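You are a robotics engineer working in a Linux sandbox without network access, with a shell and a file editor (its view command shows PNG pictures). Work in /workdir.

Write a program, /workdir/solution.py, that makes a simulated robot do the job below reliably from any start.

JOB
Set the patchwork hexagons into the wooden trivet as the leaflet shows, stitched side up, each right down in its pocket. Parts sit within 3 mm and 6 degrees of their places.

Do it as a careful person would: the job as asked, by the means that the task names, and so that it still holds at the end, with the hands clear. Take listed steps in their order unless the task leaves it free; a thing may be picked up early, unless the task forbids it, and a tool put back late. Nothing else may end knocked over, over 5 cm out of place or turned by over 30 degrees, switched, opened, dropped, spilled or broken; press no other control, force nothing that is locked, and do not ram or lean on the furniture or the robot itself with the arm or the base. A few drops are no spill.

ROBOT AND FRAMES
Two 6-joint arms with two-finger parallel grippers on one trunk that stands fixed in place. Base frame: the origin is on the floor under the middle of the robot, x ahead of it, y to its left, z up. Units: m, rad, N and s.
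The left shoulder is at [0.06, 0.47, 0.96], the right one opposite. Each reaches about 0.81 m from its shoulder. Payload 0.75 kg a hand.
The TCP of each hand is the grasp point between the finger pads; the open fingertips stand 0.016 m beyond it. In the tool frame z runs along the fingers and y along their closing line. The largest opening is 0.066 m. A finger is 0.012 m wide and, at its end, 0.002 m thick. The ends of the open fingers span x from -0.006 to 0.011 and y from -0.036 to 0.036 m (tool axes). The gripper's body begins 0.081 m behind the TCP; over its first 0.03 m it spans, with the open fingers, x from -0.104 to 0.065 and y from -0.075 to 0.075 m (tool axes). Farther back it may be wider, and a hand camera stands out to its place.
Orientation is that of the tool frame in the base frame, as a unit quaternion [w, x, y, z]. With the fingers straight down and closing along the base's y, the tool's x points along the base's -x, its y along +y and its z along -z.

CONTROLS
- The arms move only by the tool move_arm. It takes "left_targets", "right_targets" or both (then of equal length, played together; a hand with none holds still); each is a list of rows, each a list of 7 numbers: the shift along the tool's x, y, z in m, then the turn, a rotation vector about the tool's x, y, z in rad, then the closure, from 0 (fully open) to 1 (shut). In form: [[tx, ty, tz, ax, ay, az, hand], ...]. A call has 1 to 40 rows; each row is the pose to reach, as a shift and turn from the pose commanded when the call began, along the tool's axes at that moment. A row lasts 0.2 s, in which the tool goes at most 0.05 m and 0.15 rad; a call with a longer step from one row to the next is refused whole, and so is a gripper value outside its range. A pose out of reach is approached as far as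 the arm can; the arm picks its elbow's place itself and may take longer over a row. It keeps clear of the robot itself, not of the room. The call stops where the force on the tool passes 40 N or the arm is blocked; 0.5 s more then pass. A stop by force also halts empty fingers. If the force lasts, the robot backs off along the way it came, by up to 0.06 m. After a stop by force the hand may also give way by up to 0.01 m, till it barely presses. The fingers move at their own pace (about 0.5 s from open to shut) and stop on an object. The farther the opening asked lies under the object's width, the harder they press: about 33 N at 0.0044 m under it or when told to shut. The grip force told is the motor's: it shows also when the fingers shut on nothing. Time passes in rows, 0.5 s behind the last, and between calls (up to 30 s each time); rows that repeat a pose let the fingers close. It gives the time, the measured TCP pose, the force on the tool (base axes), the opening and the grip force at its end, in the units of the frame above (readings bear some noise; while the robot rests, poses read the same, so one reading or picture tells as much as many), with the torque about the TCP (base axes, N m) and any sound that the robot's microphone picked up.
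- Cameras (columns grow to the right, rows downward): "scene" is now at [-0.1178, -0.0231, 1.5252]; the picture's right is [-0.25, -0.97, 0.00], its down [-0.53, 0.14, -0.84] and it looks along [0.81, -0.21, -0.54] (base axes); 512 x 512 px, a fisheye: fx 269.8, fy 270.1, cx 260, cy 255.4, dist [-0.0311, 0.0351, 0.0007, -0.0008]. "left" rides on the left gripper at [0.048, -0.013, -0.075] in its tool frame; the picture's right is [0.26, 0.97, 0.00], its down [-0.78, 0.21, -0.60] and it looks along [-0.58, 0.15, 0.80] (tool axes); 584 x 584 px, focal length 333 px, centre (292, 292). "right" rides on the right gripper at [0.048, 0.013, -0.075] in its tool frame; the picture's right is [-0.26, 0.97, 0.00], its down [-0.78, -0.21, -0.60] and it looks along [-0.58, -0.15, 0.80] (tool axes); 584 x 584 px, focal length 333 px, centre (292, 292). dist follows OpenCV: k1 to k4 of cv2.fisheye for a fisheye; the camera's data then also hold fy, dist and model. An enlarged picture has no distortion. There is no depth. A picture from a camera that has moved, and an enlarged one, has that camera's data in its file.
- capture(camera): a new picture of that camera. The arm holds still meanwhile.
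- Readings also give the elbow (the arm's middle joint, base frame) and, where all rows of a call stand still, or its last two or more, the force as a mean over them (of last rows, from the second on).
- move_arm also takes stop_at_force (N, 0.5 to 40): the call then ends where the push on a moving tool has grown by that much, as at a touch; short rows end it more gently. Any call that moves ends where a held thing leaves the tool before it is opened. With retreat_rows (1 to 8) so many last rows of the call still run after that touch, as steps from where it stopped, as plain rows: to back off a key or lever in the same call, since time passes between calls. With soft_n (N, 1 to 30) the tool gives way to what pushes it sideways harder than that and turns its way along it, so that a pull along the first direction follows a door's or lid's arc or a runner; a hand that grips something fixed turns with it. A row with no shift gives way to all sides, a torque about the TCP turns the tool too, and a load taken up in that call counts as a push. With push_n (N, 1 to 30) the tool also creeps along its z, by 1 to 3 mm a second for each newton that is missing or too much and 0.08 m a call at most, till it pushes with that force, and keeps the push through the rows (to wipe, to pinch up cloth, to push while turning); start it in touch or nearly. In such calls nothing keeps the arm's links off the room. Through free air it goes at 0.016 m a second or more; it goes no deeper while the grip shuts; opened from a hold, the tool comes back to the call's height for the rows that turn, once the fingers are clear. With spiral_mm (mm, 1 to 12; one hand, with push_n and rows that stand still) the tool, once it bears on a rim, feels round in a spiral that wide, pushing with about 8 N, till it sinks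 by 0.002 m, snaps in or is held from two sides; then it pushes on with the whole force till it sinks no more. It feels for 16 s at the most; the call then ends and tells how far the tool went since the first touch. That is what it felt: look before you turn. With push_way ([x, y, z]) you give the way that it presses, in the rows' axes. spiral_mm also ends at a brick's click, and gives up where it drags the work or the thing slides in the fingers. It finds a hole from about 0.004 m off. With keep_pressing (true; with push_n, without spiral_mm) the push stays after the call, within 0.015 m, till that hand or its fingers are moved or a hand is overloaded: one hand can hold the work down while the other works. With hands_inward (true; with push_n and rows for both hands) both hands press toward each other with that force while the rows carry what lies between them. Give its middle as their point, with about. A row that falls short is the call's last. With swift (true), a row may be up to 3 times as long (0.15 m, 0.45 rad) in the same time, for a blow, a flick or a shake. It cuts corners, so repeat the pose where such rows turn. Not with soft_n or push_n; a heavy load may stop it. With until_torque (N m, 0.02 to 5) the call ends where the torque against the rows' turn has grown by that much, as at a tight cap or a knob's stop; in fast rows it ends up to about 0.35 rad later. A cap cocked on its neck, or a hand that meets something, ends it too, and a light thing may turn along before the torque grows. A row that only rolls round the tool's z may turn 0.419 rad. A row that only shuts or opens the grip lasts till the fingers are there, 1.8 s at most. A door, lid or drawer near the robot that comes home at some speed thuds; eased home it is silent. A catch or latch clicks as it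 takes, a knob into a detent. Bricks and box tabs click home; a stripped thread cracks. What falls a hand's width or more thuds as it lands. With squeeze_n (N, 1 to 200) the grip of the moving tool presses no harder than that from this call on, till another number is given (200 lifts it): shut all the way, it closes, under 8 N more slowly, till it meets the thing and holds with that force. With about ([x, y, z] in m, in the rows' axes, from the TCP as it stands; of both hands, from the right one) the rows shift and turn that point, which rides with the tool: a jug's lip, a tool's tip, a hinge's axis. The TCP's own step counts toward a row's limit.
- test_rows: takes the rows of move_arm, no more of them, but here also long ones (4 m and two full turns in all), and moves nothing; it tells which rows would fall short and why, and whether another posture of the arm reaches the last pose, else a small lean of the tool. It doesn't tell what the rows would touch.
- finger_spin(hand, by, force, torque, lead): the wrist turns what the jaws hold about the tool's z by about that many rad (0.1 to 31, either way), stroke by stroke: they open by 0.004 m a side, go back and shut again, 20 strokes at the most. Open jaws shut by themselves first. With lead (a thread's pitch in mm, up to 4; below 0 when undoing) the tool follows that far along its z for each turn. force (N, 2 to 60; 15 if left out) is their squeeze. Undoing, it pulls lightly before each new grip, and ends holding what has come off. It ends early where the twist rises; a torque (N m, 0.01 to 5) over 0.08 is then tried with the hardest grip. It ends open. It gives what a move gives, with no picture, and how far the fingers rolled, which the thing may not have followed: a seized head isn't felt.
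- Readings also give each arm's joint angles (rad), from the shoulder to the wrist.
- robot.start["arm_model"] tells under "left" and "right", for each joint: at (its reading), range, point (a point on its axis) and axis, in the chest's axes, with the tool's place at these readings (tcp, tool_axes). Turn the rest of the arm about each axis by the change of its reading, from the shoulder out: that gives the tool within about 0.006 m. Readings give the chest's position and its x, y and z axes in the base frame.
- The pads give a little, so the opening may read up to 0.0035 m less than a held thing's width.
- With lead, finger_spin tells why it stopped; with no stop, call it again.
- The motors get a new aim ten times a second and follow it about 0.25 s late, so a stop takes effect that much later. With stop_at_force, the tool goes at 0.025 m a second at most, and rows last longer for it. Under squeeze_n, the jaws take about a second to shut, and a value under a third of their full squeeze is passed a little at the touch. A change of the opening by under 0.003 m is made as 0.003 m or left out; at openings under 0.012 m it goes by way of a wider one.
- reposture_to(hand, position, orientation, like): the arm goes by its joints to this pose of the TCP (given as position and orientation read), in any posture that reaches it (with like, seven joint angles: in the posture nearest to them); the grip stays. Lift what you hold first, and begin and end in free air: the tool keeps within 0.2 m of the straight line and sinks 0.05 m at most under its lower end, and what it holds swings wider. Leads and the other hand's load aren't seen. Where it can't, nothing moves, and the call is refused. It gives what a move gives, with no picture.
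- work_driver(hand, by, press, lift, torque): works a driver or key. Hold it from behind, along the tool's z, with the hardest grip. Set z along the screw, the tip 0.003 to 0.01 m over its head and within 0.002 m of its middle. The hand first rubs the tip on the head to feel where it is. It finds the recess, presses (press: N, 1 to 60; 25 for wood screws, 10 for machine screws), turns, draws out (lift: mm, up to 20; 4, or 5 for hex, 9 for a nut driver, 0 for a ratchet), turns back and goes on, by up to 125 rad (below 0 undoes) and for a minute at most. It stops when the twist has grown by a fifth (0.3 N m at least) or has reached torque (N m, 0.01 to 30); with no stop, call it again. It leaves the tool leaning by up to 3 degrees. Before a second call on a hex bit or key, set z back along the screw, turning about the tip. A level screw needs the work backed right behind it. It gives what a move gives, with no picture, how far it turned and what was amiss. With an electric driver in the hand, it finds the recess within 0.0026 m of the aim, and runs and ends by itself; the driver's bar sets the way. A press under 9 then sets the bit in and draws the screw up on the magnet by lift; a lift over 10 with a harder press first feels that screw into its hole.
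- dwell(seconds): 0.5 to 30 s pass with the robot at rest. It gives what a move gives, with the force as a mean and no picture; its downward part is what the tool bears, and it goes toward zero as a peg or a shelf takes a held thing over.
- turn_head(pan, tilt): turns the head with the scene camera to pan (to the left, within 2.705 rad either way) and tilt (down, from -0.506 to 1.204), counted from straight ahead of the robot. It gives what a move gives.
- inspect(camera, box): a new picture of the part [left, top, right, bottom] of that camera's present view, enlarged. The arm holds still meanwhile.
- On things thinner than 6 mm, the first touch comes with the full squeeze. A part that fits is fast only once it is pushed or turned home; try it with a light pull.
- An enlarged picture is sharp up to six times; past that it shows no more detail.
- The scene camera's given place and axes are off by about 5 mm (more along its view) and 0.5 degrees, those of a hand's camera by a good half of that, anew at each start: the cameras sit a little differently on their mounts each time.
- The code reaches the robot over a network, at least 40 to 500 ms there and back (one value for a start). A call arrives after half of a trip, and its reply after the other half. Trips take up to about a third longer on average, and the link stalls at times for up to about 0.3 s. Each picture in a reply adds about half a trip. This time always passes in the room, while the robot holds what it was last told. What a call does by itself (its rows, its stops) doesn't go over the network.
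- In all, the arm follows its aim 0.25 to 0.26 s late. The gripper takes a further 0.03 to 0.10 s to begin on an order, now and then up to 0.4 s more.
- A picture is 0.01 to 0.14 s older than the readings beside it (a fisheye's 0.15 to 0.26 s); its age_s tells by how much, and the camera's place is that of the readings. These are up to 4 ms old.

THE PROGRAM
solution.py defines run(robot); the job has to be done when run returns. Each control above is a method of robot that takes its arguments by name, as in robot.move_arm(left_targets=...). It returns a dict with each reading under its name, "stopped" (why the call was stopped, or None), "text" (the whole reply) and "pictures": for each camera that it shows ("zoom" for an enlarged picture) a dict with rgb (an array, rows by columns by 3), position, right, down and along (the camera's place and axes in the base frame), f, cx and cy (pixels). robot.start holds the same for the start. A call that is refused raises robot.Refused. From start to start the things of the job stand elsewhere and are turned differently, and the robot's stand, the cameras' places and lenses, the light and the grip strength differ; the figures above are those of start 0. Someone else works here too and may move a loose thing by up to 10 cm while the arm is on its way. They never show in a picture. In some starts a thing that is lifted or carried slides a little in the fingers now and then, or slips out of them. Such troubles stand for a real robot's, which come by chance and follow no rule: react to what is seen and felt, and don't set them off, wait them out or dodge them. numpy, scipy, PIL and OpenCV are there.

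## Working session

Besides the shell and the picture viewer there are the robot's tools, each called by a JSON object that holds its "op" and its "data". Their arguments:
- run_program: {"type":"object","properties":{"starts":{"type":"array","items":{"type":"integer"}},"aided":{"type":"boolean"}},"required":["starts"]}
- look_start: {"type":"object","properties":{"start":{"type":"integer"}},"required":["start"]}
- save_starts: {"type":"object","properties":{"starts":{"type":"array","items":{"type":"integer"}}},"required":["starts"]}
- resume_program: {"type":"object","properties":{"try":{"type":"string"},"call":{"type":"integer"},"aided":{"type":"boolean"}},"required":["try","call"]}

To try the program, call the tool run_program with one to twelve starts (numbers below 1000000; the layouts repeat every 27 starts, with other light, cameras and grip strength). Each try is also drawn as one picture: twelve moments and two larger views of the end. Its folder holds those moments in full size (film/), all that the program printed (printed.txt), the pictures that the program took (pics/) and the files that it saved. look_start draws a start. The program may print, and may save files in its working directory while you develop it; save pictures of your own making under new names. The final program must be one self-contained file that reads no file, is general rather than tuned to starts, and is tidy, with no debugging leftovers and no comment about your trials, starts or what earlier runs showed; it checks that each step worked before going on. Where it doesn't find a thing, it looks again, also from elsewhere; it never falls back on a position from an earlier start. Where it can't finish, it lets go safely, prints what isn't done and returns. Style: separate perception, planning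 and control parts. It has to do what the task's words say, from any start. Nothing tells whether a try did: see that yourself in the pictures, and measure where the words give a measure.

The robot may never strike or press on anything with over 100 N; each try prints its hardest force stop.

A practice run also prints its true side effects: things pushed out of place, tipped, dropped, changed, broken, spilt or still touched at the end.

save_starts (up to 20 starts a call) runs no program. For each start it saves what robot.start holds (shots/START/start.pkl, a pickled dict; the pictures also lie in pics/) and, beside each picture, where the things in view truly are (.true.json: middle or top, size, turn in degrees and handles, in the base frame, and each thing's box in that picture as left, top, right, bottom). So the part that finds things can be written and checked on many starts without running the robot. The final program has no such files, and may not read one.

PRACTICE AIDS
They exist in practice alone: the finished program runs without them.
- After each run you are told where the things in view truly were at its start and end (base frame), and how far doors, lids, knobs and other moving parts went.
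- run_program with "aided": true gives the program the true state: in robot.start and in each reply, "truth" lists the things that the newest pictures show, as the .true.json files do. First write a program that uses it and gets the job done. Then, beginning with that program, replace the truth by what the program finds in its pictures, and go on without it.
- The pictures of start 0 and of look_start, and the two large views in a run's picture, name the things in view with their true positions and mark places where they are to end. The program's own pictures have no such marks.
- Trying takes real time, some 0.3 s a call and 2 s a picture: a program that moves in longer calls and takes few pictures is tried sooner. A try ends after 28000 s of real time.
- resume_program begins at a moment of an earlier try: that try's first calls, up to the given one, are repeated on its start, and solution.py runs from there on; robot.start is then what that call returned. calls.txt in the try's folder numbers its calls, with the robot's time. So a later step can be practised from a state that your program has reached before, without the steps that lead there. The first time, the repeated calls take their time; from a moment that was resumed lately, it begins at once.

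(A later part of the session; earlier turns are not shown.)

```bash
cd /workdir; wc -l src/*.py; cat src/a_geometry.py src/b_vision.py
```

```text
  138 src/a_geometry.py
  230 src/b_vision.py
  252 src/c_scene.py
  196 src/d_planning.py
  142 src/e_control.py
  332 src/f_job.py
 1290 total
"""Set the patchwork hexagons into the wooden trivet, in the leaflet's order.

The head camera surveys the table. Each hexagon is then taken and set with a leaning hand whose camera
looks down on it; models of the hexagons and the trivet are fitted to its pictures to steer the hand.
"""
import itertools

import cv2
import numpy as np
from scipy.spatial.transform import Rotation

# ======================================================================================================
# What is known of the things and of the hand (m, rad)
# ======================================================================================================

TABLE_Z, BOARD_Z, TRIVET_Z = 0.740, 0.748, 0.765      # heights of the three tops
TRIVET_RADIUS = 0.125
PITCH, POCKET_WIDTH, POCKET_DEPTH = 0.0502, 0.0472, 0.007
PIECE_WIDTH, PIECE_HEIGHT, PIECE_BEVEL, STITCH_RING = 0.046, 0.017, 0.0015, 0.0187

# The leaflet's steps: a colour and its pockets (pitches toward the handle, columns to the left).
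LEAFLET = [("yellow", [(0.5, 0), (-0.5, 0)]),
           ("red", [(0, 1), (0, -1)]),
           ("pink", [(1.5, 0), (-1.5, 0)]),
           ("blue", [(1, 1), (1, -1), (-1, 1), (-1, -1)]),
           ("green", [(0.5, 2), (0.5, -2), (-0.5, 2), (-0.5, -2)])]
COLOUR_OF = {pocket: colour for colour, pockets in LEAFLET for pocket in pockets}
COLOURS = [colour for colour, _ in LEAFLET]

# A finger in the tool frame, y counted from its pad: the two corners and the thickness of its tip, and the
# directions of the edges that run back from there.
FINGER_TOE, FINGER_HEEL, FINGER_TIP = np.array([0.0083, 0, 0.0161]), np.array([-0.0013, 0, 0.0161]), 0.0026
FINGER_BACK, FINGER_BELLY = np.array([0.2063, 0.4202, -1]), np.array([-0.3549, 0.0973, -1])
FULL_OPENING, RELEASE_OPENING, PRESS_OPENING = 0.066, 0.049, 0.02
GRIP_DEPTH = 0.0065                                   # of the fingertips under a held hexagon's top
SQUEEZE = 18.0                                        # N

SIXTH = np.pi / 3
UP = np.array([0.0, 0.0, 1.0])
FLATS = np.array([[np.cos(k * SIXTH), np.sin(k * SIXTH), 0.0] for k in range(6)])


# ======================================================================================================
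# Geometry. A pose is a 4 x 4 matrix. A hexagon's frame lies in the middle of its top, x across two flats.
# ======================================================================================================

def turn(vector):
    return cv2.Rodrigues(np.asarray(vector, float))[0]


def turn_vector(rotation):
    return Rotation.from_matrix(rotation).as_rotvec()


def pose(position=(0, 0, 0), rotation=np.eye(3)):
    matrix = np.eye(4)
    matrix[:3, :3], matrix[:3, 3] = rotation, position
    return matrix


def level_pose(x, y, z, yaw):
    return pose([x, y, z], turn(UP * yaw))


def inverse(frame):
    return pose(-frame[:3, :3].T @ frame[:3, 3], frame[:3, :3].T)


def carry(frame, points):
    return np.asarray(points, float) @ frame[:3, :3].T + frame[:3, 3]


def shifted(frame, x, y, z):
    """The frame moved along its own axes."""
    return frame @ pose([x, y, z])


def nudged(frame, step):
    """The frame shifted by step[:3] and turned about its own origin by step[3:], in the outer axes."""
    return pose(frame[:3, 3] + step[:3], turn(step[3:]) @ frame[:3, :3])


def difference(frame, other):
    """The step that nudges other onto frame."""
    return np.r_[frame[:3, 3] - other[:3, 3], turn_vector(frame[:3, :3] @ other[:3, :3].T)]


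def raised(frame, height):
    return pose(frame[:3, 3] + UP * height, frame[:3, :3])


def yaw_of(frame):
    return np.arctan2(frame[1, 0] - frame[0, 1], frame[0, 0] + frame[1, 1])


def tilt_of(frame):
    return np.arccos(np.clip(frame[2, 2], -1, 1))


def distance(frame, other):
    """Distance of two frames as seen from above."""
    return np.linalg.norm(frame[:2, 3] - other[:2, 3])


def spun(frame, sixths):
    return frame @ level_pose(0, 0, 0, sixths * SIXTH)


def spun_like(frame, other):
    """Of a hexagon's six equal frames, the one nearest to other."""
    return spun(frame, round(yaw_of(inverse(frame) @ other) / SIXTH))


def unit(vectors):
    return vectors / np.maximum(np.linalg.norm(vectors, axis=-1, keepdims=True), 1e-12)


def ramp(values, low, high):
    return np.clip((values - low) / (high - low), 0, 1)


def hexagon(width, z=0.0):
    return (FLATS + np.roll(FLATS, -1, axis=0)) * width / 3 + UP * z


def pocket_middle(pocket):
    return np.array([pocket[0] * PITCH, pocket[1] * PITCH * np.sin(SIXTH), 0.0])


def seat(trivet, pocket):
    """Pose of a hexagon that sits right down in this pocket."""
    return trivet @ pose(pocket_middle(pocket) + UP * (PIECE_HEIGHT - POCKET_DEPTH))


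PIECE_CORNERS = np.vstack([hexagon(PIECE_WIDTH - 2 * PIECE_BEVEL), hexagon(PIECE_WIDTH, -PIECE_BEVEL),
                           hexagon(PIECE_WIDTH, PIECE_BEVEL - PIECE_HEIGHT),
                           hexagon(PIECE_WIDTH - 2 * PIECE_BEVEL, -PIECE_HEIGHT)])
SEATED_CORNERS = np.vstack([PIECE_CORNERS[:12], hexagon(PIECE_WIDTH, POCKET_DEPTH - PIECE_HEIGHT - 0.0005)])


# ======================================================================================================
# Perception: pictures, and models fitted to their edges
# ======================================================================================================

def chroma(rgb):
    """log(red / green) and log(blue / green): the same in light and in shade."""
    logs = np.log(rgb + 4.0)
    return logs[..., 0] - logs[..., 1], logs[..., 2] - logs[..., 1]


LIKENESS = {
    "yellow": lambda a, b: ramp(-b - 1.6 * np.abs(a), 0.2, 0.45),
    "red": lambda a, b: ramp(a, 0.4, 0.7) * ramp(b + 0.15 * a, -0.12, 0.04),
    "pink": lambda a, b: ramp(b - 0.14 * a, -0.005, 0.03) * ramp(a + 0.4 * b, 0.035, 0.09) * ramp(a, 0.75, 0.55),
    "white": lambda a, b: ramp(a, -0.04, -0.01) * ramp(b, -0.06, -0.02) * ramp(a + b, 0.4, 0.25),
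    "blue": lambda a, b: ramp(b, 0.12, 0.3) * ramp(-a, 0.03, 0.15),
    "green": lambda a, b: ramp(np.minimum(-a, -b), 0.1, 0.3),
    "wood": lambda a, b: ramp(a, 0.1, 0.25) * ramp(-b, 0.04, 0.14),
    "floor": lambda a, b: ramp(-b - a, -0.1, 0.06) * ramp(-b, 0.04, 0.12) * ramp(b + 1.6 * np.abs(a), -0.4, -0.25)
                          * ramp(a, -0.06, 0.0),
    "board": lambda a, b: ramp(np.hypot(a, b), 0.12, 0.06),
}


class Picture:
    """A pinhole picture, white-balanced by the given gains, with its camera's pose."""

    def __init__(self, data, gains=(1, 1, 1)):
        axes = Rotation.from_matrix(np.c_[data["right"], data["down"], data["along"]]).as_matrix()
        self.pose = pose(data["position"], axes)
        self.f, self.centre = data["f"], np.array([data["cx"], data["cy"]]) - 0.5
        self.raw = np.asarray(data["rgb"], np.float32)
        self.balance(gains)

    def balance(self, gains):
        self.rgb = cv2.GaussianBlur(self.raw, (0, 0), 0.7) * np.float32(gains)
        self.maps = {}

    @property
    def eye(self):
        return self.pose[:3, 3]

    def project(self, points):
        local = (points - self.eye) @ self.pose[:3, :3]
        return self.centre + self.f * local[..., :2] / np.maximum(local[..., 2:], 1e-3)

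    def contains(self, pixels, margin=3):
        return ((pixels > margin) & (pixels < np.array(self.raw.shape[1::-1]) - 1 - margin)).all(-1)

    def pixels_per_metre(self, point):
        return self.f / max((point - self.eye) @ self.pose[:3, 2], 0.02)

    def likeness(self, kind):
        """For each pixel, from 0 to 1, how much it looks like that material."""
        if kind not in self.maps:
            brightness = self.rgb.max(-1)
            if kind == "finger":
                self.maps[kind] = ramp(brightness, 125, 70) * ramp(brightness - self.rgb.min(-1), 40, 20)
            else:
                self.maps[kind] = LIKENESS[kind](*chroma(self.rgb)) * ramp(brightness, 25, 55)
        return self.maps[kind]

    @staticmethod
    def sample(image, pixels):
        return cv2.remap(image, pixels.astype(np.float32), None, cv2.INTER_LINEAR)


def peak(scores, values):
    """Per row, the index of the best score, refined by the parabola through the values there."""
    best, rows = scores[:, 1:-1].argmax(1) + 1, np.arange(len(scores))
    before, here, after = values[rows, best - 1], values[rows, best], values[rows, best + 1]
    shift = 0.5 * (before - after) / np.minimum(before - 2 * here + after, -1e-6)
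    return best + np.clip(shift, -1, 1), scores[rows, best]


def find_marks(picture, points, tangents, outward, kind, reach):
    """Search across a model's lines, up to reach pixels away, for the border of a material or for stitches.

    Returns for each point the line's normal in the picture, the pixel found and its clarity from 0 to 1.
    """
    pixels = picture.project(points)
    along = unit(picture.project(points + 1e-4 * tangents) - pixels)
    normals = along[:, ::-1] * [1, -1]
    normals *= np.where(((picture.project(points + 1e-4 * outward) - pixels) * normals).sum(1) < 0, -1, 1)[:, None]
    steps = np.arange(-2 * np.ceil(reach) - 6, 2 * np.ceil(reach) + 7) / 2
    line = pixels[:, None] + steps[:, None] * normals[:, None]
    lines = [line + side * along[:, None] for side in (-1.2, 0, 1.2)]
    colour = sum(picture.sample(picture.rgb, each) for each in lines) / 3
    light = colour.mean(-1)[:, 5:-5] + 40
    if kind == "stitch":
        white = colour.min(-1)
        values = white[:, 5:-5] - (white[:, :-10] + white[:, 10:]) / 2
        scores = (white[:, 5:-5] - np.maximum(white[:, :-10], white[:, 10:])) / light / 0.06
    else:
        values = np.linalg.norm(colour[:, 6:-4] - colour[:, 4:-6], axis=-1)
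        share = sum(picture.sample(picture.likeness(kind), each) for each in lines) / 3
        border = share[:, :-10] - share[:, 10:]
        if kind == "pink":                            # its white checks end where the picture gets darker
            darker = ramp(colour[:, :-10].min(-1) - colour[:, 10:].min(-1), 10, 45) * (colour[:, :-10, 0] > colour[:, 10:, 0] + 6)
            white = picture.sample(picture.likeness("white"), line)[:, :-10]
            border = np.maximum(border, white * darker * (1 - share[:, 10:]))
        scores = np.sqrt(values / light / 0.08) * border
    steps = steps[5:-5]
    crest = np.ones_like(values, bool)
    crest[:, 1:-1] = (values[:, 1:-1] >= values[:, :-2]) & (values[:, 1:-1] >= values[:, 2:])
    index, clarity = peak(np.maximum(scores, 0) * crest * np.exp(-0.5 * (steps / reach) ** 2), values)
    return normals, pixels + (steps[0] + index / 2)[:, None] * normals, ramp(clarity, 0.15, 0.8)


def behind_pieces(points, eye, pieces, margin=0.0005):
    """Which points are hidden from the eye by one of the hexagons at these poses."""
    hidden = np.zeros(len(points), bool)
    faces = np.vstack([FLATS, UP, -UP])
    limits = np.r_[np.full(6, PIECE_WIDTH / 2 + margin), margin, PIECE_HEIGHT]
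    for piece in pieces:
        back = inverse(piece)
        start = carry(back, points) @ faces.T - limits
        slope = faces @ carry(back, eye) - limits - start
        crossing = -start / np.where(np.abs(slope) < 1e-9, 1e-9, slope)
        enter = np.where(slope < 0, crossing, 0).max(1)
        hidden |= enter < np.where(slope >= 0, crossing, 1).min(1)
    return hidden


def piece_lines(picture, piece, colour, corners=PIECE_CORNERS):
    """Points on a hexagon's outline and stitches: a list of (points, tangents, outward, kind)."""
    corners = carry(piece, corners)
    hull = corners[cv2.convexHull(picture.project(corners).astype(np.float32), returnPoints=False)[:, 0]]
    points, tangents = [], []
    for start, end in zip(hull, np.roll(hull, -1, axis=0)):
        count = int(np.linalg.norm(end - start) / 0.003)
        points += [start + (end - start) * (k + 1) / (count + 1) for k in range(count)]
        tangents += [end - start] * count
    points = np.array(points)
    outline = (points, unit(np.array(tangents)), unit(points - corners.mean(0)), colour)
    outward = np.repeat(FLATS, 4, axis=0)
    tangents = np.cross(UP, outward)
    dashes = (outward + tangents * np.tile([-1.5, -0.5, 0.5, 1.5], 6)[:, None] * 0.289) * STITCH_RING
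    return [outline, (carry(piece, dashes), tangents @ piece[:3, :3].T, outward @ piece[:3, :3].T, "stitch")]


def trivet_lines(picture, trivet, filled):
    """Points on the borders of the empty pockets' floors and on the trivet's outline."""
    eye = carry(inverse(trivet), picture.eye)
    lines = []
    empty = [pocket for pocket in COLOUR_OF if pocket not in filled]
    if empty:
        outward = np.tile(np.repeat(FLATS, 4, axis=0), (len(empty), 1))
        tangents = np.cross(UP, outward)
        points = (np.repeat([pocket_middle(pocket) for pocket in empty], 24, axis=0) + outward * POCKET_WIDTH / 2
                  + tangents * np.tile([-0.008, -0.003, 0.003, 0.008], 6 * len(empty))[:, None])
        slant = ((points - eye) * outward).sum(1) / eye[2]
        points[slant > 0, 2] = -POCKET_DEPTH
        clear = (slant < 0.03) | (slant > 0.3)        # a wall seen edge-on runs together with its rim
        lines.append((points[clear], tangents[clear], outward[clear], "floor"))
    angles = np.radians(np.arange(15, 346, 2.0))
    outward = np.c_[np.cos(angles), np.sin(angles), 0 * angles]
    points = outward * TRIVET_RADIUS
    points[((eye - points) * outward).sum(1) > 0, 2] = BOARD_Z - TRIVET_Z
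    lines.append((points, np.cross(UP, outward), outward, "wood"))
    axes = trivet[:3, :3].T
    return [(carry(trivet, points), tangents @ axes, outward @ axes, kind) for points, tangents, outward, kind in lines]


def shown(picture, lines, hidden=None):
    """The lines without their points outside the picture or, by the function hidden, out of sight."""
    kept = []
    for points, tangents, outward, kind in lines:
        keep = picture.contains(picture.project(points))
        if hidden is not None:
            keep &= ~hidden(points)
        if keep.any():
            kept.append((points[keep], tangents[keep], outward[keep], kind))
    return kept


def merged(lines):
    """The same lines with one entry for each kind."""
    kinds = dict.fromkeys(line[3] for line in lines)
    return [(*(np.vstack([line[part] for line in lines if line[3] == kind]) for part in range(3)), kind) for kind in kinds]


class Fit:
    """A pose, and how well the picture confirms each visible point of the model there, by kind of line."""

    def __init__(self, frame, marks):
        self.pose, self.marks = frame, marks
        self.score = self.share(*marks, least=40)

    def share(self, *kinds, least=1):
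        marks = [mark for kind in kinds for mark in self.marks.get(kind, [])]
        return sum(marks) / max(len(marks), least)


def fit_model(picture, lines_at, guess, spread, reach, prior=None):
    """Move a model from the guess till its lines lie on those of the picture.

    lines_at(pose) gives the visible lines, spread how far the pose may lie from the prior (three shifts and
    three turns, in the prior's axes), and reach how far away lines are sought at first (m).
    """
    prior = guess if prior is None else prior
    to_prior = np.kron(np.eye(2), prior[:3, :3].T) / np.array(spread)[:, None]
    stiffness = to_prior.T @ to_prior
    frame, scale = guess, picture.pixels_per_metre(guess[:3, 3])
    reach, reaches = max(reach * scale, 2.0), []
    while reach > 2.0:
        reaches.append(reach)
        reach *= 0.72
    for reach in reaches + [2.0, 2.0]:
        lines = [line for line in lines_at(frame) if line[3] != "stitch" or reach < max(0.003 * scale, 2.1)]
        if not lines:
            return Fit(frame, {})
        points = np.vstack([line[0] for line in lines])
        normals, found, clarity = map(np.concatenate, zip(*(find_marks(picture, *line, reach) for line in lines)))
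        own = carry(inverse(frame), points)
        for _ in range(3):
            points = carry(frame, own)
            misses = ((found - picture.project(points)) * normals).sum(1)
            local = (points - picture.eye) @ picture.pose[:3, :3]
            pull = np.c_[normals, -(normals * local[:, :2]).sum(1) / local[:, 2]] * picture.f / local[:, 2:]
            pull = pull @ picture.pose[:3, :3].T
            jacobian = np.c_[pull, np.cross(points - frame[:3, 3], pull)]
            noise = 0.3 * reach
            weights = clarity / (1 + (misses / noise) ** 2) / (1.5 * noise) ** 2
            frame = nudged(frame, np.linalg.solve(jacobian.T @ (jacobian * weights[:, None]) + stiffness,
                                                  jacobian.T @ (weights * misses) + stiffness @ difference(prior, frame)))
    marks = np.split(clarity * np.exp(-0.5 * (misses / 0.9) ** 2), np.cumsum([len(line[0]) for line in lines]))
    return Fit(frame, {line[3]: mark for line, mark in zip(lines, marks)})
```

```bash
cd /workdir; cat src/c_scene.py
```

```text
# ======================================================================================================
# Perception: finding the trivet, the hexagons and the fingers
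# ======================================================================================================

CELL = 0.002                                          # of the maps that show a picture from above


def ground_grid(middle, half, height):
    """Points of a level square, as rows along x by columns along y."""
    steps = np.arange(-half, half + CELL / 2, CELL)
    x, y = np.meshgrid(middle[0] + steps, middle[1] + steps, indexing="ij")
    return np.stack([x, y, np.full_like(x, height)], -1)


def ring_mean(view, inner, outer):
    """For each cell of a map, the mean of the cells between these distances from it."""
    steps = np.arange(-round(outer / CELL), round(outer / CELL) + 1) * CELL
    radii = np.hypot(steps[:, None], steps)
    ring = np.float32((radii >= inner) & (radii <= outer))
    return cv2.filter2D(view, -1, ring / ring.sum(), borderType=cv2.BORDER_CONSTANT)


class ColourCast:
    """A camera's colour cast, taken from the grey parts board: the commonest pale thing on the table."""

    BINS = np.linspace(-0.4, 0.4, 161)

    def __init__(self):
        self.counts = np.zeros((160, 160))

    def gains(self, picture):
        pixels = picture.project(ground_grid([0.5, 0.05], 0.3, BOARD_Z)[::2, ::2])
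        rgb = picture.sample(cv2.GaussianBlur(picture.raw, (0, 0), 1.5), pixels)[picture.contains(pixels)]
        if len(rgb):
            rgb = rgb[rgb.min(1) > 0.5 * np.percentile(rgb.mean(1), 90)]
            self.counts += np.histogram2d(*chroma(rgb), (self.BINS, self.BINS))[0]
        middles = (self.BINS[1:] + self.BINS[:-1]) / 2
        likely = (cv2.GaussianBlur(self.counts, (0, 0), 2.5) + 1e-9) * np.exp(-(middles[:, None] ** 2 + middles ** 2) / 0.04)
        red, blue = np.unravel_index(likely.argmax(), likely.shape)
        return np.exp(-np.array([middles[red], 0, middles[blue]]))


def best_fit(picture, lines_at, guesses, spread, reach, enough=np.inf):
    """The best of the fits from these guesses; the first one that scores enough ends the search."""
    best = None
    for guess in guesses:
        fit = fit_model(picture, lines_at, guess, spread, reach)
        if best is None or fit.score > best.score:
            best = fit
        if best.score >= enough:
            break
    return best


def trivet_model(picture, filled, hidden=None):
    """The visible lines of the trivet and of the hexagons in it, as a function of its pose."""
    def lines_at(trivet):
        seats = [seat(trivet, pocket) for pocket in filled]
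        lines = shown(picture, trivet_lines(picture, trivet, filled), lambda points: behind_pieces(points, picture.eye, seats))
        for pocket, piece in zip(filled, seats):
            others = [other for other in seats if 0.01 < distance(other, piece) < 0.06]
            lines += shown(picture, piece_lines(picture, piece, COLOUR_OF[pocket], SEATED_CORNERS),
                           lambda points: behind_pieces(points, picture.eye, others, -0.0005))
        return shown(picture, merged(lines), hidden)
    return lines_at


def piece_model(picture, colour, hidden=None, corners=PIECE_CORNERS):
    return lambda piece: shown(picture, piece_lines(picture, piece, colour, corners), hidden)


def fit_seated(picture, trivet, pocket, filled, hidden=None):
    """Fit a pocket's hexagon as if it were right down in it. If it isn't, the fit comes out shifted or poor."""
    others = [seat(trivet, other) for other in filled if other != pocket]

    def covered(points):
        return behind_pieces(points, picture.eye, others, -0.0005) | (hidden is not None and hidden(points))
    return fit_model(picture, piece_model(picture, COLOUR_OF[pocket], covered, SEATED_CORNERS), seat(trivet, pocket),
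                     [0.01, 0.01, 1e-4, 1e-3, 1e-3, 0.15], 0.004)


def find_trivet(picture, filled, last=None):
    """Find the trivet anywhere on the table: a round gap in the grey board, then the turn of its pockets."""
    grid = ground_grid([0.5, 0.0], 0.5, TRIVET_Z - 0.008)
    board = picture.sample(picture.likeness("board"), picture.project(grid))
    score = ring_mean(board, TRIVET_RADIUS + 0.008, TRIVET_RADIUS + 0.03) - 2 * ring_mean(board, 0, TRIVET_RADIUS - 0.005)
    x, y, _ = grid[np.unravel_index(score.argmax(), score.shape)]
    inlay = sum(picture.likeness(kind) for kind in ["floor"] + COLOURS)
    pockets = np.array([pocket_middle(pocket) + FLATS * 0.012 for pocket in COLOUR_OF])
    guesses = [level_pose(x, y, TRIVET_Z, yaw) for yaw in np.radians(np.arange(-90, 90, 6))]
    guesses.sort(key=lambda guess: -np.minimum(picture.sample(inlay, picture.project(carry(guess, pockets))), 1).mean())
    guesses = guesses[:3] if last is None else [level_pose(x, y, TRIVET_Z, yaw_of(last))] + guesses[:3]
    return best_fit(picture, trivet_model(picture, filled), guesses, [0.02, 0.02, 1e-4, 1e-3, 1e-3, 0.2], 0.008, enough=0.4)


def colour_spots(picture, colour, middle, half, seats):
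    """Places within a level square where a patch of a hexagon's size has this colour, the seated ones apart."""
    grid = ground_grid(middle, half, middle[2] - PIECE_HEIGHT / 2)
    view = picture.sample(picture.likeness(colour), picture.project(grid))
    tinted = view > 0.05
    view[tinted] *= ~behind_pieces(grid[tinted], picture.eye, seats, 0.002)
    score = ring_mean(view, 0, 0.024) - 0.8 * ring_mean(view, 0.038, 0.044)
    score = cv2.GaussianBlur(score, (0, 0), 2)
    peaks = (score > 0.22) & (score >= cv2.dilate(score, np.ones((17, 17), np.uint8)))
    return [grid[row, column] + UP * PIECE_HEIGHT / 2 for row, column in np.argwhere(peaks)]


def fit_level_piece(picture, colour, place, spread, hidden=None):
    guesses = [level_pose(*place, yaw) for yaw in np.radians([0, 20, 40])]
    return best_fit(picture, piece_model(picture, colour, hidden), guesses, spread, 0.005)


def fit_piece(picture, colour, guess, reach, hidden=None, level=False):
    """Fit a hexagon seen from close by. Unless it is known to lie level, try other tilts where the fit is poor."""
    tilts = [np.zeros(3)] + ([] if level else list(FLATS * 0.25))
    guesses = [guess @ pose(rotation=turn(tilt)) for tilt in tilts]
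    spread = [0.02] * 3 + [0.04 if level else 0.2] * 2 + [0.2]
    return best_fit(picture, piece_model(picture, colour, hidden), guesses, spread, reach, enough=0.65)


def seek_piece(picture, colour, guess, hidden, seats, level):
    """Fit the hexagon of this colour that lies nearest to the guess, whatever its turn; None if there is none."""
    places = colour_spots(picture, colour, guess[:3, 3], 0.08, seats)
    place = min(places, key=lambda place: np.linalg.norm(place - guess[:3, 3]), default=None)
    if place is None or np.linalg.norm(place - guess[:3, 3]) > 0.04:
        return None

    def covered(points):
        return hidden(points) | behind_pieces(points, picture.eye, seats, -0.0005)
    best = None
    for yaw in (0, SIXTH / 3, -SIXTH / 3):
        fit = fit_piece(picture, colour, pose(place, turn(UP * yaw) @ guess[:3, :3]), 0.008, covered, level)
        if best is None or fit.score > best.score:
            best = fit
        if best.score > 0.6:
            break
    return best if best.score > 0.25 else None


def seek_trivet(picture, filled, guess, hidden):
    """Fit the trivet as a hand sees it; None unless its outline and its pockets agree with the picture."""
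    model = trivet_model(picture, filled, hidden)
    offsets = [(0, 0), (0.018, 0), (-0.018, 0), (0, 0.018), (0, -0.018)]
    guesses = [shifted(guess, x, y, 0) for x, y in offsets]
    fit = best_fit(picture, model, [guess], [0.02] * 3 + [0.1] * 3, 0.004)
    if fit.score < 0.5:
        fit = max(fit, best_fit(picture, model, guesses, [0.02] * 3 + [0.1] * 3, 0.01, enough=0.5), key=lambda fit: fit.score)
    debug("tfit", sc=fit.score, **{kind[:2] if kind != "floor" else "fl": f"{fit.share(kind):.2f}/{len(marks)}" for kind, marks in fit.marks.items()})
    return fit if fit.score > 0.28 and (fit.share("wood") > 0.15 or len(fit.marks.get("wood", [])) < 12) else None


class HandCamera:
    """The camera on a gripper. Its place on its mount is measured from the fingers in its pictures."""

    def __init__(self, data, tool):
        self.given = self.mount = inverse(tool) @ Picture(data).pose
        self.cast, self.quality = ColourCast(), 0.0

    def picture(self, data, opening):
        """The picture, placed by the arm's readings; a function that tells which points the fingers hide; the tool."""
        picture = Picture(data)
        tool = picture.pose @ inverse(self.given)
        picture.balance(self.cast.gains(picture))
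        if self.quality < 0.8 and opening > 0.055:
            self.calibrate(picture, opening)
        picture.pose = tool @ self.mount
        mask = np.zeros(picture.raw.shape[:2], np.uint8)
        for mirror in ([1, 1, 1], [1, -1, 1]):
            back = FINGER_TOE + [0, FINGER_TIP, 0]
            outline = np.array([FINGER_HEEL, FINGER_TOE, back, back + 0.075 * FINGER_BACK, FINGER_HEEL + 0.09 * FINGER_BELLY])
            pixels = picture.project(carry(tool, (outline + [0, opening / 2, 0]) * mirror))
            cv2.fillPoly(mask, [np.int32(pixels.round())], 1)
        mask = cv2.dilate(mask, np.ones((9, 9), np.uint8))

        def hidden(points):
            columns, rows = np.clip(picture.project(points).round().astype(int), 0, len(mask) - 1).T
            return mask[rows, columns] > 0
        return picture, hidden, tool

    def calibrate(self, picture, opening):
        lengths, shares = np.linspace(0.004, 0.04, 10)[:, None], np.linspace(0.2, 0.8, 5)[:, None]
        points = np.vstack([FINGER_TOE + [0, FINGER_TIP, 0] + lengths * FINGER_BACK, FINGER_HEEL + lengths * FINGER_BELLY,
                            FINGER_TOE + shares * (FINGER_HEEL - FINGER_TOE)]) + [0, opening / 2, 0]
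        tangents = unit(np.repeat([FINGER_BACK, FINGER_BELLY, [1, 0, 0]], [10, 10, 5], axis=0))
        outward = unit(np.repeat([[0.5, 1, 0.5], [-1, -1, 0], [0, -1, 0.3]], [10, 10, 5], axis=0))
        points, tangents, outward = (np.vstack([each, each * [1, -1, 1]]) for each in (points, tangents, outward))
        picture.pose = self.given
        fit = fit_model(picture, lambda hand: shown(picture, [(carry(hand, points), tangents, outward, "finger")]),
                        pose(), [0.004] * 3 + [0.004] * 3, 0.008)
        debug("mount", d=show6(difference(fit.pose, pose())), q=fit.score)
        if fit.score > max(self.quality, 0.4):
            self.mount, self.quality = inverse(fit.pose) @ self.given, fit.score


class Piece:
    """A loose hexagon; level tells that it lies well within the board."""

    def __init__(self, colour, frame, score=1.0, level=False):
        self.colour, self.pose, self.score, self.level = colour, frame, score, level


class World:
    """What the head camera sees: the trivet, the loose hexagons, and free spots on the board."""

    def __init__(self, picture, trivet, filled, decoys=()):
        self.trivet, self.filled, self.pieces = trivet, list(filled), []
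        self.seats = [seat(trivet, pocket) for pocket in filled]
        for colour, pockets in LEAFLET:
            wanted = len(set(pockets) - set(filled))
            found = self.candidates(picture, colour) if wanted else []
            found = [piece for piece in found if all(distance(piece.pose, decoy) > 0.02 for decoy in decoys)]
            self.pieces += sorted(found, key=lambda piece: -piece.score)[:wanted]
        grid = ground_grid(trivet[:2, 3], 0.26, BOARD_Z)
        board = picture.sample(picture.likeness("board"), picture.project(grid))
        free = (ring_mean(board, 0, 0.016) > 0.9) & (ring_mean(board, 0, 0.03) > 0.75)
        free &= np.linalg.norm(grid - trivet[:3, 3], axis=-1) > TRIVET_RADIUS + 0.036
        for piece in self.pieces:
            free &= np.linalg.norm(grid[..., :2] - piece.pose[:2, 3], axis=-1) > 0.064
        self.spots = grid[::7, ::7][free[::7, ::7]] + UP * PIECE_HEIGHT

    def on_trivet(self, piece):
        return distance(piece.pose, self.trivet) < TRIVET_RADIUS + 0.01

    def obstacles(self, *apart):
        """The poses of all hexagons but these."""
        return self.seats + [piece.pose for piece in self.pieces if piece not in apart]

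    def candidates(self, picture, colour):
        """Patches of this colour, scored by how hexagonal they are and how bare the table is around them."""
        bare = np.maximum(picture.likeness("board"), picture.likeness("wood"))
        found = []
        for place in colour_spots(picture, colour, [0.5, 0.0, BOARD_Z + PIECE_HEIGHT], 0.6, self.seats):
            if np.linalg.norm(place[:2] - self.trivet[:2, 3]) < TRIVET_RADIUS + 0.01:
                place = place + (picture.eye - place) * (TRIVET_Z - BOARD_Z) / (picture.eye - place)[2]
            if 0.15 < place[0] < 0.85:
                fit = fit_level_piece(picture, colour, place, [0.02, 0.02, 1e-3, 0.02, 0.02, 0.3],
                                      lambda points: behind_pieces(points, picture.eye, self.seats))
                around = carry(fit.pose, [hexagon(width, -PIECE_HEIGHT / 2) for width in (0.07, 0.08, 0.09)])
                around = picture.project(around)
                score = fit.share(colour) + 0.5 * picture.sample(bare, around).mean()
                if fit.share(colour) > 0.2 and all(distance(fit.pose, other.pose) > 0.025 for other in found):
                    found.append(Piece(colour, fit.pose, score, self.is_well_on_board(picture, fit.pose)))
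        return found

    def is_well_on_board(self, picture, frame):
        around = carry(frame, np.vstack([hexagon(0.064, -PIECE_HEIGHT), FLATS * 0.036 - UP * PIECE_HEIGHT]))
        around = around[np.linalg.norm(around - self.trivet[:3, 3], axis=1) > TRIVET_RADIUS + 0.015]
        around = picture.project(around[None])
        return distance(frame, self.trivet) > TRIVET_RADIUS + 0.025 and \
            picture.sample(picture.likeness("board"), around).sum() > 3 * picture.sample(picture.likeness("wood"), around).sum() + 2
```

```bash
cd /workdir; cat src/d_planning.py src/e_control.py
```

```text
# ======================================================================================================
# Planning: the arms' kinematics, grips, and the choice of the next move
# ======================================================================================================

LEANS = np.radians([15, 22, 28, 33, 37, 40, 42, 44])  # of the fingers from the vertical; far pockets need much
MOST_STRAIN = 4.0
RELAY_COST = 1.5                                      # of setting a hexagon down on the way, to grip it anew

# Small turns by which a hand may miss a hexagon's own axes where that eases the arm: entering a pocket, taking.
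POCKET_EASES = np.array([[0, 0, 0]] + [[size * np.cos(angle), size * np.sin(angle), yaw] for size in (0.04, 0.08)
                                       for angle in np.arange(8) * np.pi / 4 for yaw in (0, -0.02, 0.02)])
TAKE_EASES = np.array([[0, tilt, yaw] for tilt in (0, -0.05, 0.05, -0.1, 0.1) for yaw in (0, -0.06, 0.06)])


def eased_frames(eases):
    """The turns as poses, and their costs."""
    return np.array([pose(rotation=turn(ease)) for ease in eases]), np.abs(eases) @ [5, 5, 8]


class Chain:
    """An arm's kinematics: waist, shoulder, elbow, and a wrist of three joints that meet in one point.

    Joints that read mirrored on one arm are counted the same way round on both.
    """

    MOVING = [0, 1, 3, 4, 5, 6]

    def __init__(self, start, side):
        model = start["arm_model"][side]
        shoulder, elbow, wrist = (np.array(model["point"][k]) for k in (1, 3, 5))
        self.base = pose(start["chest position"], np.transpose(start["chest axes"])) @ pose(shoulder)
        self.upper, self.fore, self.hand = np.linalg.norm([elbow - shoulder, wrist - elbow, model["tcp"] - wrist], axis=1)
        self.crook = np.arcsin((elbow - shoulder) @ np.cross(model["axis"][1], UP) / self.upper) - model["at"][1]
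        mirror = np.sign(model["axis"][0][2])
        self.signs = np.array([mirror, 1, 1, mirror, 1, mirror])
        self.low, self.high = np.array(model["range"])[self.MOVING].T
        self.low[2] = self.crook + 0.09               # the elbow doesn't straighten any further
        self.sight = np.zeros(6)                      # from the trivet as the head sees it to where this arm finds it

    def tool(self, joints):
        waist, shoulder, elbow, twist, bend, roll = joints
        frame = self.base @ pose(rotation=turn([0, 0, waist]))
        for pitch, length in ((shoulder + self.crook, self.upper), (elbow - self.crook, self.fore)):
            frame = shifted(frame @ pose(rotation=turn([0, pitch, 0])), 0, 0, length)
        wrist = turn([0, 0, twist]) @ turn([0, bend, 0]) @ turn([0, 0, roll])
        return shifted(frame @ pose(rotation=wrist), 0, 0, self.hand)

    def wrist(self, tools):
        """Bearing, horizontal distance and height of the wrist as seen from the shoulder."""
        x, y, z = np.moveaxis((inverse(self.base) @ tools @ [0, 0, -self.hand, 1])[..., :3], -1, 0)
        return np.array([np.arctan2(y, x), np.hypot(x, y), z])

    def joints(self, tools):
        """The joints for a pose of the tool, or for an array of poses; beyond reach, those of the stretched arm."""
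        waist, out, up = self.wrist(tools)
        cosine = (out ** 2 + up ** 2 - self.upper ** 2 - self.fore ** 2) / (2 * self.upper * self.fore)
        fold = np.arccos(np.clip(cosine, -1, 1))
        slope = np.arctan2(out, up) - np.arctan2(self.fore * np.sin(fold), self.upper + self.fore * np.cos(fold))
        back = Rotation.from_euler("YZ", -np.c_[np.ravel(slope + fold), np.ravel(waist)]).as_matrix()
        rest = back.reshape(tools.shape[:-2] + (3, 3)) @ self.base[:3, :3].T @ tools[..., :3, :3]
        return np.stack([waist, slope - self.crook, fold + self.crook, np.arctan2(rest[..., 1, 2], rest[..., 0, 2]),
                         np.arccos(np.clip(rest[..., 2, 2], -1, 1)), np.arctan2(rest[..., 2, 1], -rest[..., 2, 0])], -1)

    def strain(self, tools):
        """A cost that grows from 0 as joints near their ends or stand straight, or as the hand leans inward."""
        _, shoulder, elbow, twist, bend, roll = np.moveaxis(self.joints(tools), -1, 0)
        room = np.array([(self.high[1] + 0.02 - shoulder) / 0.08, (elbow - self.low[2] - 0.03) / 0.35,
                         (self.high[3] - abs(twist)) / 0.6, (bend - 0.12) / 0.4, (self.high[4] - bend) / 0.3,
                         (self.high[5] - abs(roll)) / 0.25, (abs(roll) - 0.6) / 0.8])
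        return (np.maximum(1 - room, 0) ** 2 + 12 * np.maximum(0.3 - room, 0)).sum(0)

    def eased(self, frame, hold, eases):
        """A hexagon's frame, turned a little if holding it so would strain the arm."""
        turns, costs = eased_frames(eases)
        return frame @ turns[np.argmin(self.strain(frame @ turns @ hold) + costs)]

    def sweep(self, start, end):
        """Poses from start to end, round the waist, as a function of the share. What is held level stays level."""
        first, last = self.wrist(start), self.wrist(end)
        twist = turn_vector(turn(UP * (first[0] - last[0])) @ end[:3, :3] @ start[:3, :3].T)

        def between(share):
            waist, out, up = first + share * (last - first)
            axes = turn(UP * (waist - first[0])) @ turn(share * twist) @ start[:3, :3]
            wrist = carry(self.base, [out * np.cos(waist), out * np.sin(waist), up])
            return shifted(pose(wrist, axes), 0, 0, self.hand)
        return between


def grip(lean, depth=GRIP_DEPTH):
    """The tool's pose in the frame of the hexagon that it holds by two flats, leaning toward the hexagon's y.

    The fingertips' heels lie by depth under the top. A strong lean is for reach, so they stop short of the middle.
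    """
    sine, cosine = np.sin(lean), np.cos(lean)
    axes = np.array([[0, 1, 0], [cosine, 0, sine], [sine, 0, -cosine]])
    return pose([0, -0.001 - 0.005 * ramp(lean, 0.55, 0.75), -depth] - axes @ FINGER_HEEL, axes)


def crowding(tools, opening, pieces, trivet):
    """For an array of tool poses, a cost that grows from 0 as the hand nears these hexagons, the trivet or the table."""
    lengths = np.array([0.0, 0.008, 0.016, 0.03])[:, None]
    finger = np.vstack([FINGER_TOE + [0, FINGER_TIP, 0] + lengths * FINGER_BACK, FINGER_HEEL + lengths * FINGER_BELLY])
    body = np.array([[x, y, z] for x, z in ((-0.0966, -0.0853), (-0.1064, -0.1062), (-0.07, -0.1)) for y in (0, 0.021)])
    half = np.vstack([finger + [0, opening / 2, 0], body])
    own, bulky = np.vstack([half, half * [1, -1, 1]]), np.tile(np.arange(len(half)) >= len(finger), 2)
    points = own @ np.swapaxes(tools[..., :3, :3], -1, -2) + tools[..., None, :3, 3]
    local = carry(inverse(trivet), points)
    gaps = np.minimum(points[..., 2] - np.where(bulky, BOARD_Z, TABLE_Z - 0.004),
                      np.maximum(np.hypot(local[..., 0], local[..., 1]) - TRIVET_RADIUS, local[..., 2]))
    for piece in pieces:
        local = carry(inverse(piece), points)
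        gaps = np.minimum(gaps, np.maximum((local @ FLATS.T).max(-1) - PIECE_WIDTH / 2, local[..., 2]))
    gaps = (gaps - 0.006 * bulky).min(-1)
    return 0.6 * ramp(gaps, 0.005, 0.0) + 400 * np.maximum(-gaps, 0)


class Holds:
    """The best ways to hold a hexagon at one pose, for each arm, way round of its wrist, and grip.

    costs has these three axes; frame() gives the hexagon's frame that goes with an entry.
    """

    def __init__(self, chains, grips, frame, opening, others, trivet, eases=np.zeros((1, 3))):
        turns, turn_costs = eased_frames(eases)
        self.frames = np.array([spun(frame, sixths) for sixths in range(6)])
        tools = (self.frames[:, None] @ turns)[:, :, None] @ grips
        near = [other for other in others if distance(other, frame) < 0.2]
        extra = crowding(tools[:, :1], opening, near, trivet) + turn_costs[:, None]
        costs = []
        for chain in chains.values():
            seen = nudged(frame, chain.sight * (distance(frame, trivet) < 0.2)) @ inverse(frame) @ tools
            strain = np.maximum(chain.strain(seen), chain.strain(pose(UP * 0.04) @ seen) - 0.5)
            cost = np.where(strain < MOST_STRAIN, strain + extra, np.inf)
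            way = chain.joints(seen)[..., 5] > 0
            costs.append([np.where(way == each, cost, np.inf).min(1) for each in (False, True)])
        self.costs, self.choices = np.min(costs, axis=2), np.argmin(costs, axis=2)

    def frame(self, entry):
        return self.frames[self.choices[entry]]


class Move:
    """One hand takes a hexagon and sets it down: in a pocket or, with pocket None, on a free spot.

    hold is the tool's pose in the hexagon's frame, and source and goal are spun so that it applies to both.
    """

    def __init__(self, cost, side, hold, piece, source, goal, pocket):
        self.cost, self.side, self.hold, self.piece = cost, side, hold, piece
        self.source, self.goal, self.pocket = source, goal, pocket


class Planner:
    def __init__(self, chains):
        self.chains, self.sides = chains, list(chains)
        self.grips = np.array([grip(lean) for lean in LEANS])
        self.lean_costs = ((LEANS - np.radians(30)) / np.radians(20)) ** 2

    def next_move(self, world, pieces, pockets):
        """The best move toward getting one of these hexagons into one of these pockets, or None."""
        takes = []
        for piece in pieces:
            holds = Holds(self.chains, self.grips, piece.pose, FULL_OPENING, world.obstacles(piece), world.trivet, TAKE_EASES)
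            takes.append((piece, holds.costs + self.lean_costs, holds.frame))
        return self.best_move(world, takes, self.grips, pockets)

    def onward_move(self, world, move, tool, pockets):
        """The best way on for the hexagon of a move, which the hand at this pose already holds."""
        costs = np.full((len(self.sides), 2, 1), np.inf)
        costs[self.sides.index(move.side), int(self.chains[move.side].joints(tool)[5] > 0)] = 0
        return self.best_move(world, [(move.piece, costs, lambda entry: move.source)], move.hold[None], pockets)

    def best_move(self, world, takes, grips, pockets):
        def moves_to(holds, pocket, further=0.0):
            for piece, costs, source in takes:
                total = costs + holds.costs + further
                entry = np.unravel_index(total.argmin(), total.shape)
                yield Move(total[entry], self.sides[entry[0]], grips[entry[2]], piece, source(entry), holds.frame(entry), pocket)

        def pocket_holds(pocket, grips):
            goal = raised(seat(world.trivet, pocket), 0.004)
            return Holds(self.chains, grips, goal, PIECE_WIDTH, others, world.trivet, POCKET_EASES)

        others = world.obstacles(*(take[0] for take in takes))
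        moves = [move for pocket in pockets for move in moves_to(pocket_holds(pocket, grips), pocket)]
        if min(move.cost for move in moves) > RELAY_COST:
            sets = np.min([pocket_holds(pocket, self.grips).costs for pocket in pockets], axis=0) + self.lean_costs
            for spot, yaw in itertools.product(world.spots, np.radians([0, 15, 30, 45])):
                relay = (level_pose(*spot, yaw), FULL_OPENING, world.obstacles(), world.trivet)
                again = Holds(self.chains, self.grips, *relay)
                holds = again if grips is self.grips else Holds(self.chains, grips, *relay)
                moves += moves_to(holds, None, RELAY_COST + min((again.costs + sets).min(), 10 + again.costs.min()))
        return min((move for move in moves if move.cost < np.inf), key=lambda move: move.cost, default=None)


# ======================================================================================================
# Control: the arms and the head
# ======================================================================================================

class Arm:
    """Moves one arm to poses as its readings count them, making up for the sag and friction of its joints."""

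    def __init__(self, robot, side):
        self.robot, self.side, self.chain = robot, side, Chain(robot.start, side)
        self.closure, self.parked = 0.0, False
        self.bias = np.zeros((2, 6))                  # the lag that the model misses, going back and going forth
        self.read(robot.start)
        self.aim = self.tool
        self.camera = HandCamera(robot.start["pictures"][side], self.tool)

    def read(self, reply):
        self.tool = self.chain.tool(np.array(reply[self.side + "_joint angles"])[Chain.MOVING] * self.chain.signs)
        self.opening = reply[self.side + "_opening"]

    def lag(self, joints, way):
        """By how much the joints come to rest beyond their aims after moving that way (-1, 0 or 1 each)."""
        load = 0.056 * self.chain.wrist(self.chain.tool(joints))[1] - 0.005
        sag = np.array([0, load, 0.010, 0, 0.002, 0])
        friction = np.array([0.005, 0.6 * load, 0.008, 0.003, 0.0035, 0.003])
        return sag - way * friction + ((1 - way) * self.bias[0] + (1 + way) * self.bias[1]) / 2

    def aims_for(self, joints, way=np.zeros(6)):
        """The aims that bring the joints there, coming that way; with no way, the aims under which they stay there."""
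        return np.clip(joints - self.lag(joints, way), self.chain.low + 0.003, self.chain.high - 0.003)

    def holds_piece(self):
        return self.closure > 0.9 and PIECE_WIDTH - 0.006 < self.opening < PIECE_WIDTH + 0.004

    def send(self, aims, opening=None):
        """Run through these joint aims, one in 0.2 s, and change the opening with the last two.

        Returns whether the arm went the whole way.
        """
        steps, joints = [], self.chain.joints(self.aim)
        for number, ahead in enumerate(aims):
            if opening is not None and number >= len(aims) - 2:
                self.closure = float(1 - opening / FULL_OPENING)
            step = difference(self.chain.tool(ahead), self.chain.tool(joints))
            count = int(max(np.linalg.norm(step[:3]) / 0.045, np.linalg.norm(step[3:]) / 0.135)) + 1
            steps += [(self.chain.tool(joints + (ahead - joints) * (k + 1) / count), self.closure) for k in range(count)]
            joints = ahead
        for first in range(0, len(steps), 40):
            batch = steps[first:first + 40]
            rows = [difference(inverse(self.aim) @ aim, pose()).tolist() + [closure] for aim, closure in batch]
            reply = self.robot.move_arm(**{self.side + "_targets": rows}, squeeze_n=SQUEEZE)
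            self.read(reply)
            if reply["stopped"] or any("out of reach" in key for key in reply):
                debug("STOP", text=reply["text"][:400].replace("\n", " "), stopped=reply["stopped"])
                self.aim = self.tool
                return False
            self.aim = batch[-1][0]
        return True

    def follow(self, path, opening=None, touching=False):
        """Lead the tool through these poses and slacken, or it would creep on. In free air, learn the joints' lag."""
        joints, way, aims = self.chain.joints(self.tool), np.zeros(6), []
        debug("pre0", _d=joints)
        for ahead in self.chain.joints(np.array(path)):
            moving = np.abs(ahead - joints) > 0.0005
            joints, way = np.where(moving, ahead, joints), np.where(moving, np.sign(ahead - joints), way)
            aims.append(self.aims_for(joints, way))
        debug("pre", _d=dict(aim=aims[-1], want=joints, way=way, bias=self.bias.copy(), touching=touching))
        arrived = self.send(aims + [aims[-1], self.aims_for(joints)], opening)
        debug("move", side=self.side[0], n=len(aims), err=show6(difference(self.tool, path[-1])), o=self.opening, _d=dict(q=self.chain.joints(self.tool), tool=self.tool, want=path[-1]))
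        if arrived and not touching:
            misses = np.clip(self.chain.joints(self.tool) - joints, -0.006, 0.006)
            for joint in np.flatnonzero(way * np.isclose(aims[-1], joints - self.lag(joints, way))):
                self.bias[int(way[joint] > 0), joint] += 0.4 * misses[joint]
        return arrived

    def go(self, *targets, opening=None, touching=False):
        """Lead the tool through these poses, slowing down toward each."""
        path, start = [], self.tool
        for target in targets:
            step = difference(target, start)
            count = int(1.5 * max(np.linalg.norm(step[:3]) / 0.03, np.linalg.norm(step[3:]) / 0.11)) + 1
            count += target is targets[-1] and not touching
            between = self.chain.sweep(start, target)
            path += [between(np.sin(np.pi / 2 * (k + 1) / count)) for k in range(count)]
            start = target
        return self.follow(path, opening, touching)

    def truly_toward(self, target):
        """The readings that bring the tool to a pose seen from here: the arm moves level, however it reads its hand."""
        return pose(self.tool[:3, 3] + turn(-self.chain.sight[3:]) @ (target - self.tool)[:3, 3], target[:3, :3])

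    def set_fingers(self, opening):
        """Take any load off the arm, so that it doesn't spring, and then move the fingers."""
        self.send([self.aims_for(self.chain.joints(self.tool))] * 3, opening)
        debug("shut" if opening == 0 else "open", o=self.opening)

    def swing(self, target):
        """Go by the joints to a pose in free air, whichever way round the wrist has to roll."""
        joints = self.aims_for(self.chain.joints(target))
        aim, like = self.chain.tool(joints), np.zeros(7)
        like[Chain.MOVING] = joints * self.chain.signs
        reply = self.robot.reposture_to(hand=self.side, position=aim[:3, 3].tolist(), like=like.tolist(),
                                        orientation=np.roll(Rotation.from_matrix(aim[:3, :3]).as_quat(), 1).tolist())
        self.read(reply)
        debug("swing", side=self.side[0], stop=reply["stopped"], t=reply["t"])
        self.aim, self.parked = self.tool if reply["stopped"] else aim, False

    def look(self):
        """A picture from the hand, and a function that tells which points the fingers hide in it."""
        data = self.robot.capture(camera=self.side)["pictures"][self.side]
        picture, hidden, self.tool = self.camera.picture(data, self.opening)
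        return picture, hidden

    def park(self):
        """Draw the hand back to the side, out of the head camera's view of the table."""
        outward = np.sign(self.chain.base[1, 3])
        self.swing(pose(self.chain.base[:3, 3] + [0.22, 0.12 * outward, 0.04], turn(UP * 0.5 * outward) @ np.diag([-1, 1, -1])))
        self.parked = True


class Head:
    def __init__(self, robot):
        self.robot, self.cast = robot, ColourCast()
        self.bearing = self.view = None

    def turn_to(self, pan, tilt):
        if (pan, tilt) != self.bearing:
            self.robot.turn_head(pan=pan, tilt=tilt)
            self.bearing, self.view = (pan, tilt), self.robot.capture(camera="scene")["pictures"]["scene"]

    def look(self, point, half_width):
        """An enlarged picture around a point, showing about half_width to either side of it."""
        view = self.view
        x, y, z = np.array([view["right"], view["down"], view["along"]]) @ (np.asarray(point) - view["position"])
        middle = np.array([view["cx"], view["cy"]]) + view["f"] * np.arctan2(np.hypot(x, y), z) * unit(np.array([x, y]))
        half = view["f"] * np.arctan2(half_width, np.linalg.norm([x, y, z]))
        box = np.clip(np.r_[middle - half, middle + half], 0, len(view["rgb"]))
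        picture = Picture(self.robot.inspect(camera="scene", box=[int(edge) for edge in box])["pictures"]["zoom"])
        picture.balance(self.cast.gains(picture))
        return picture
```

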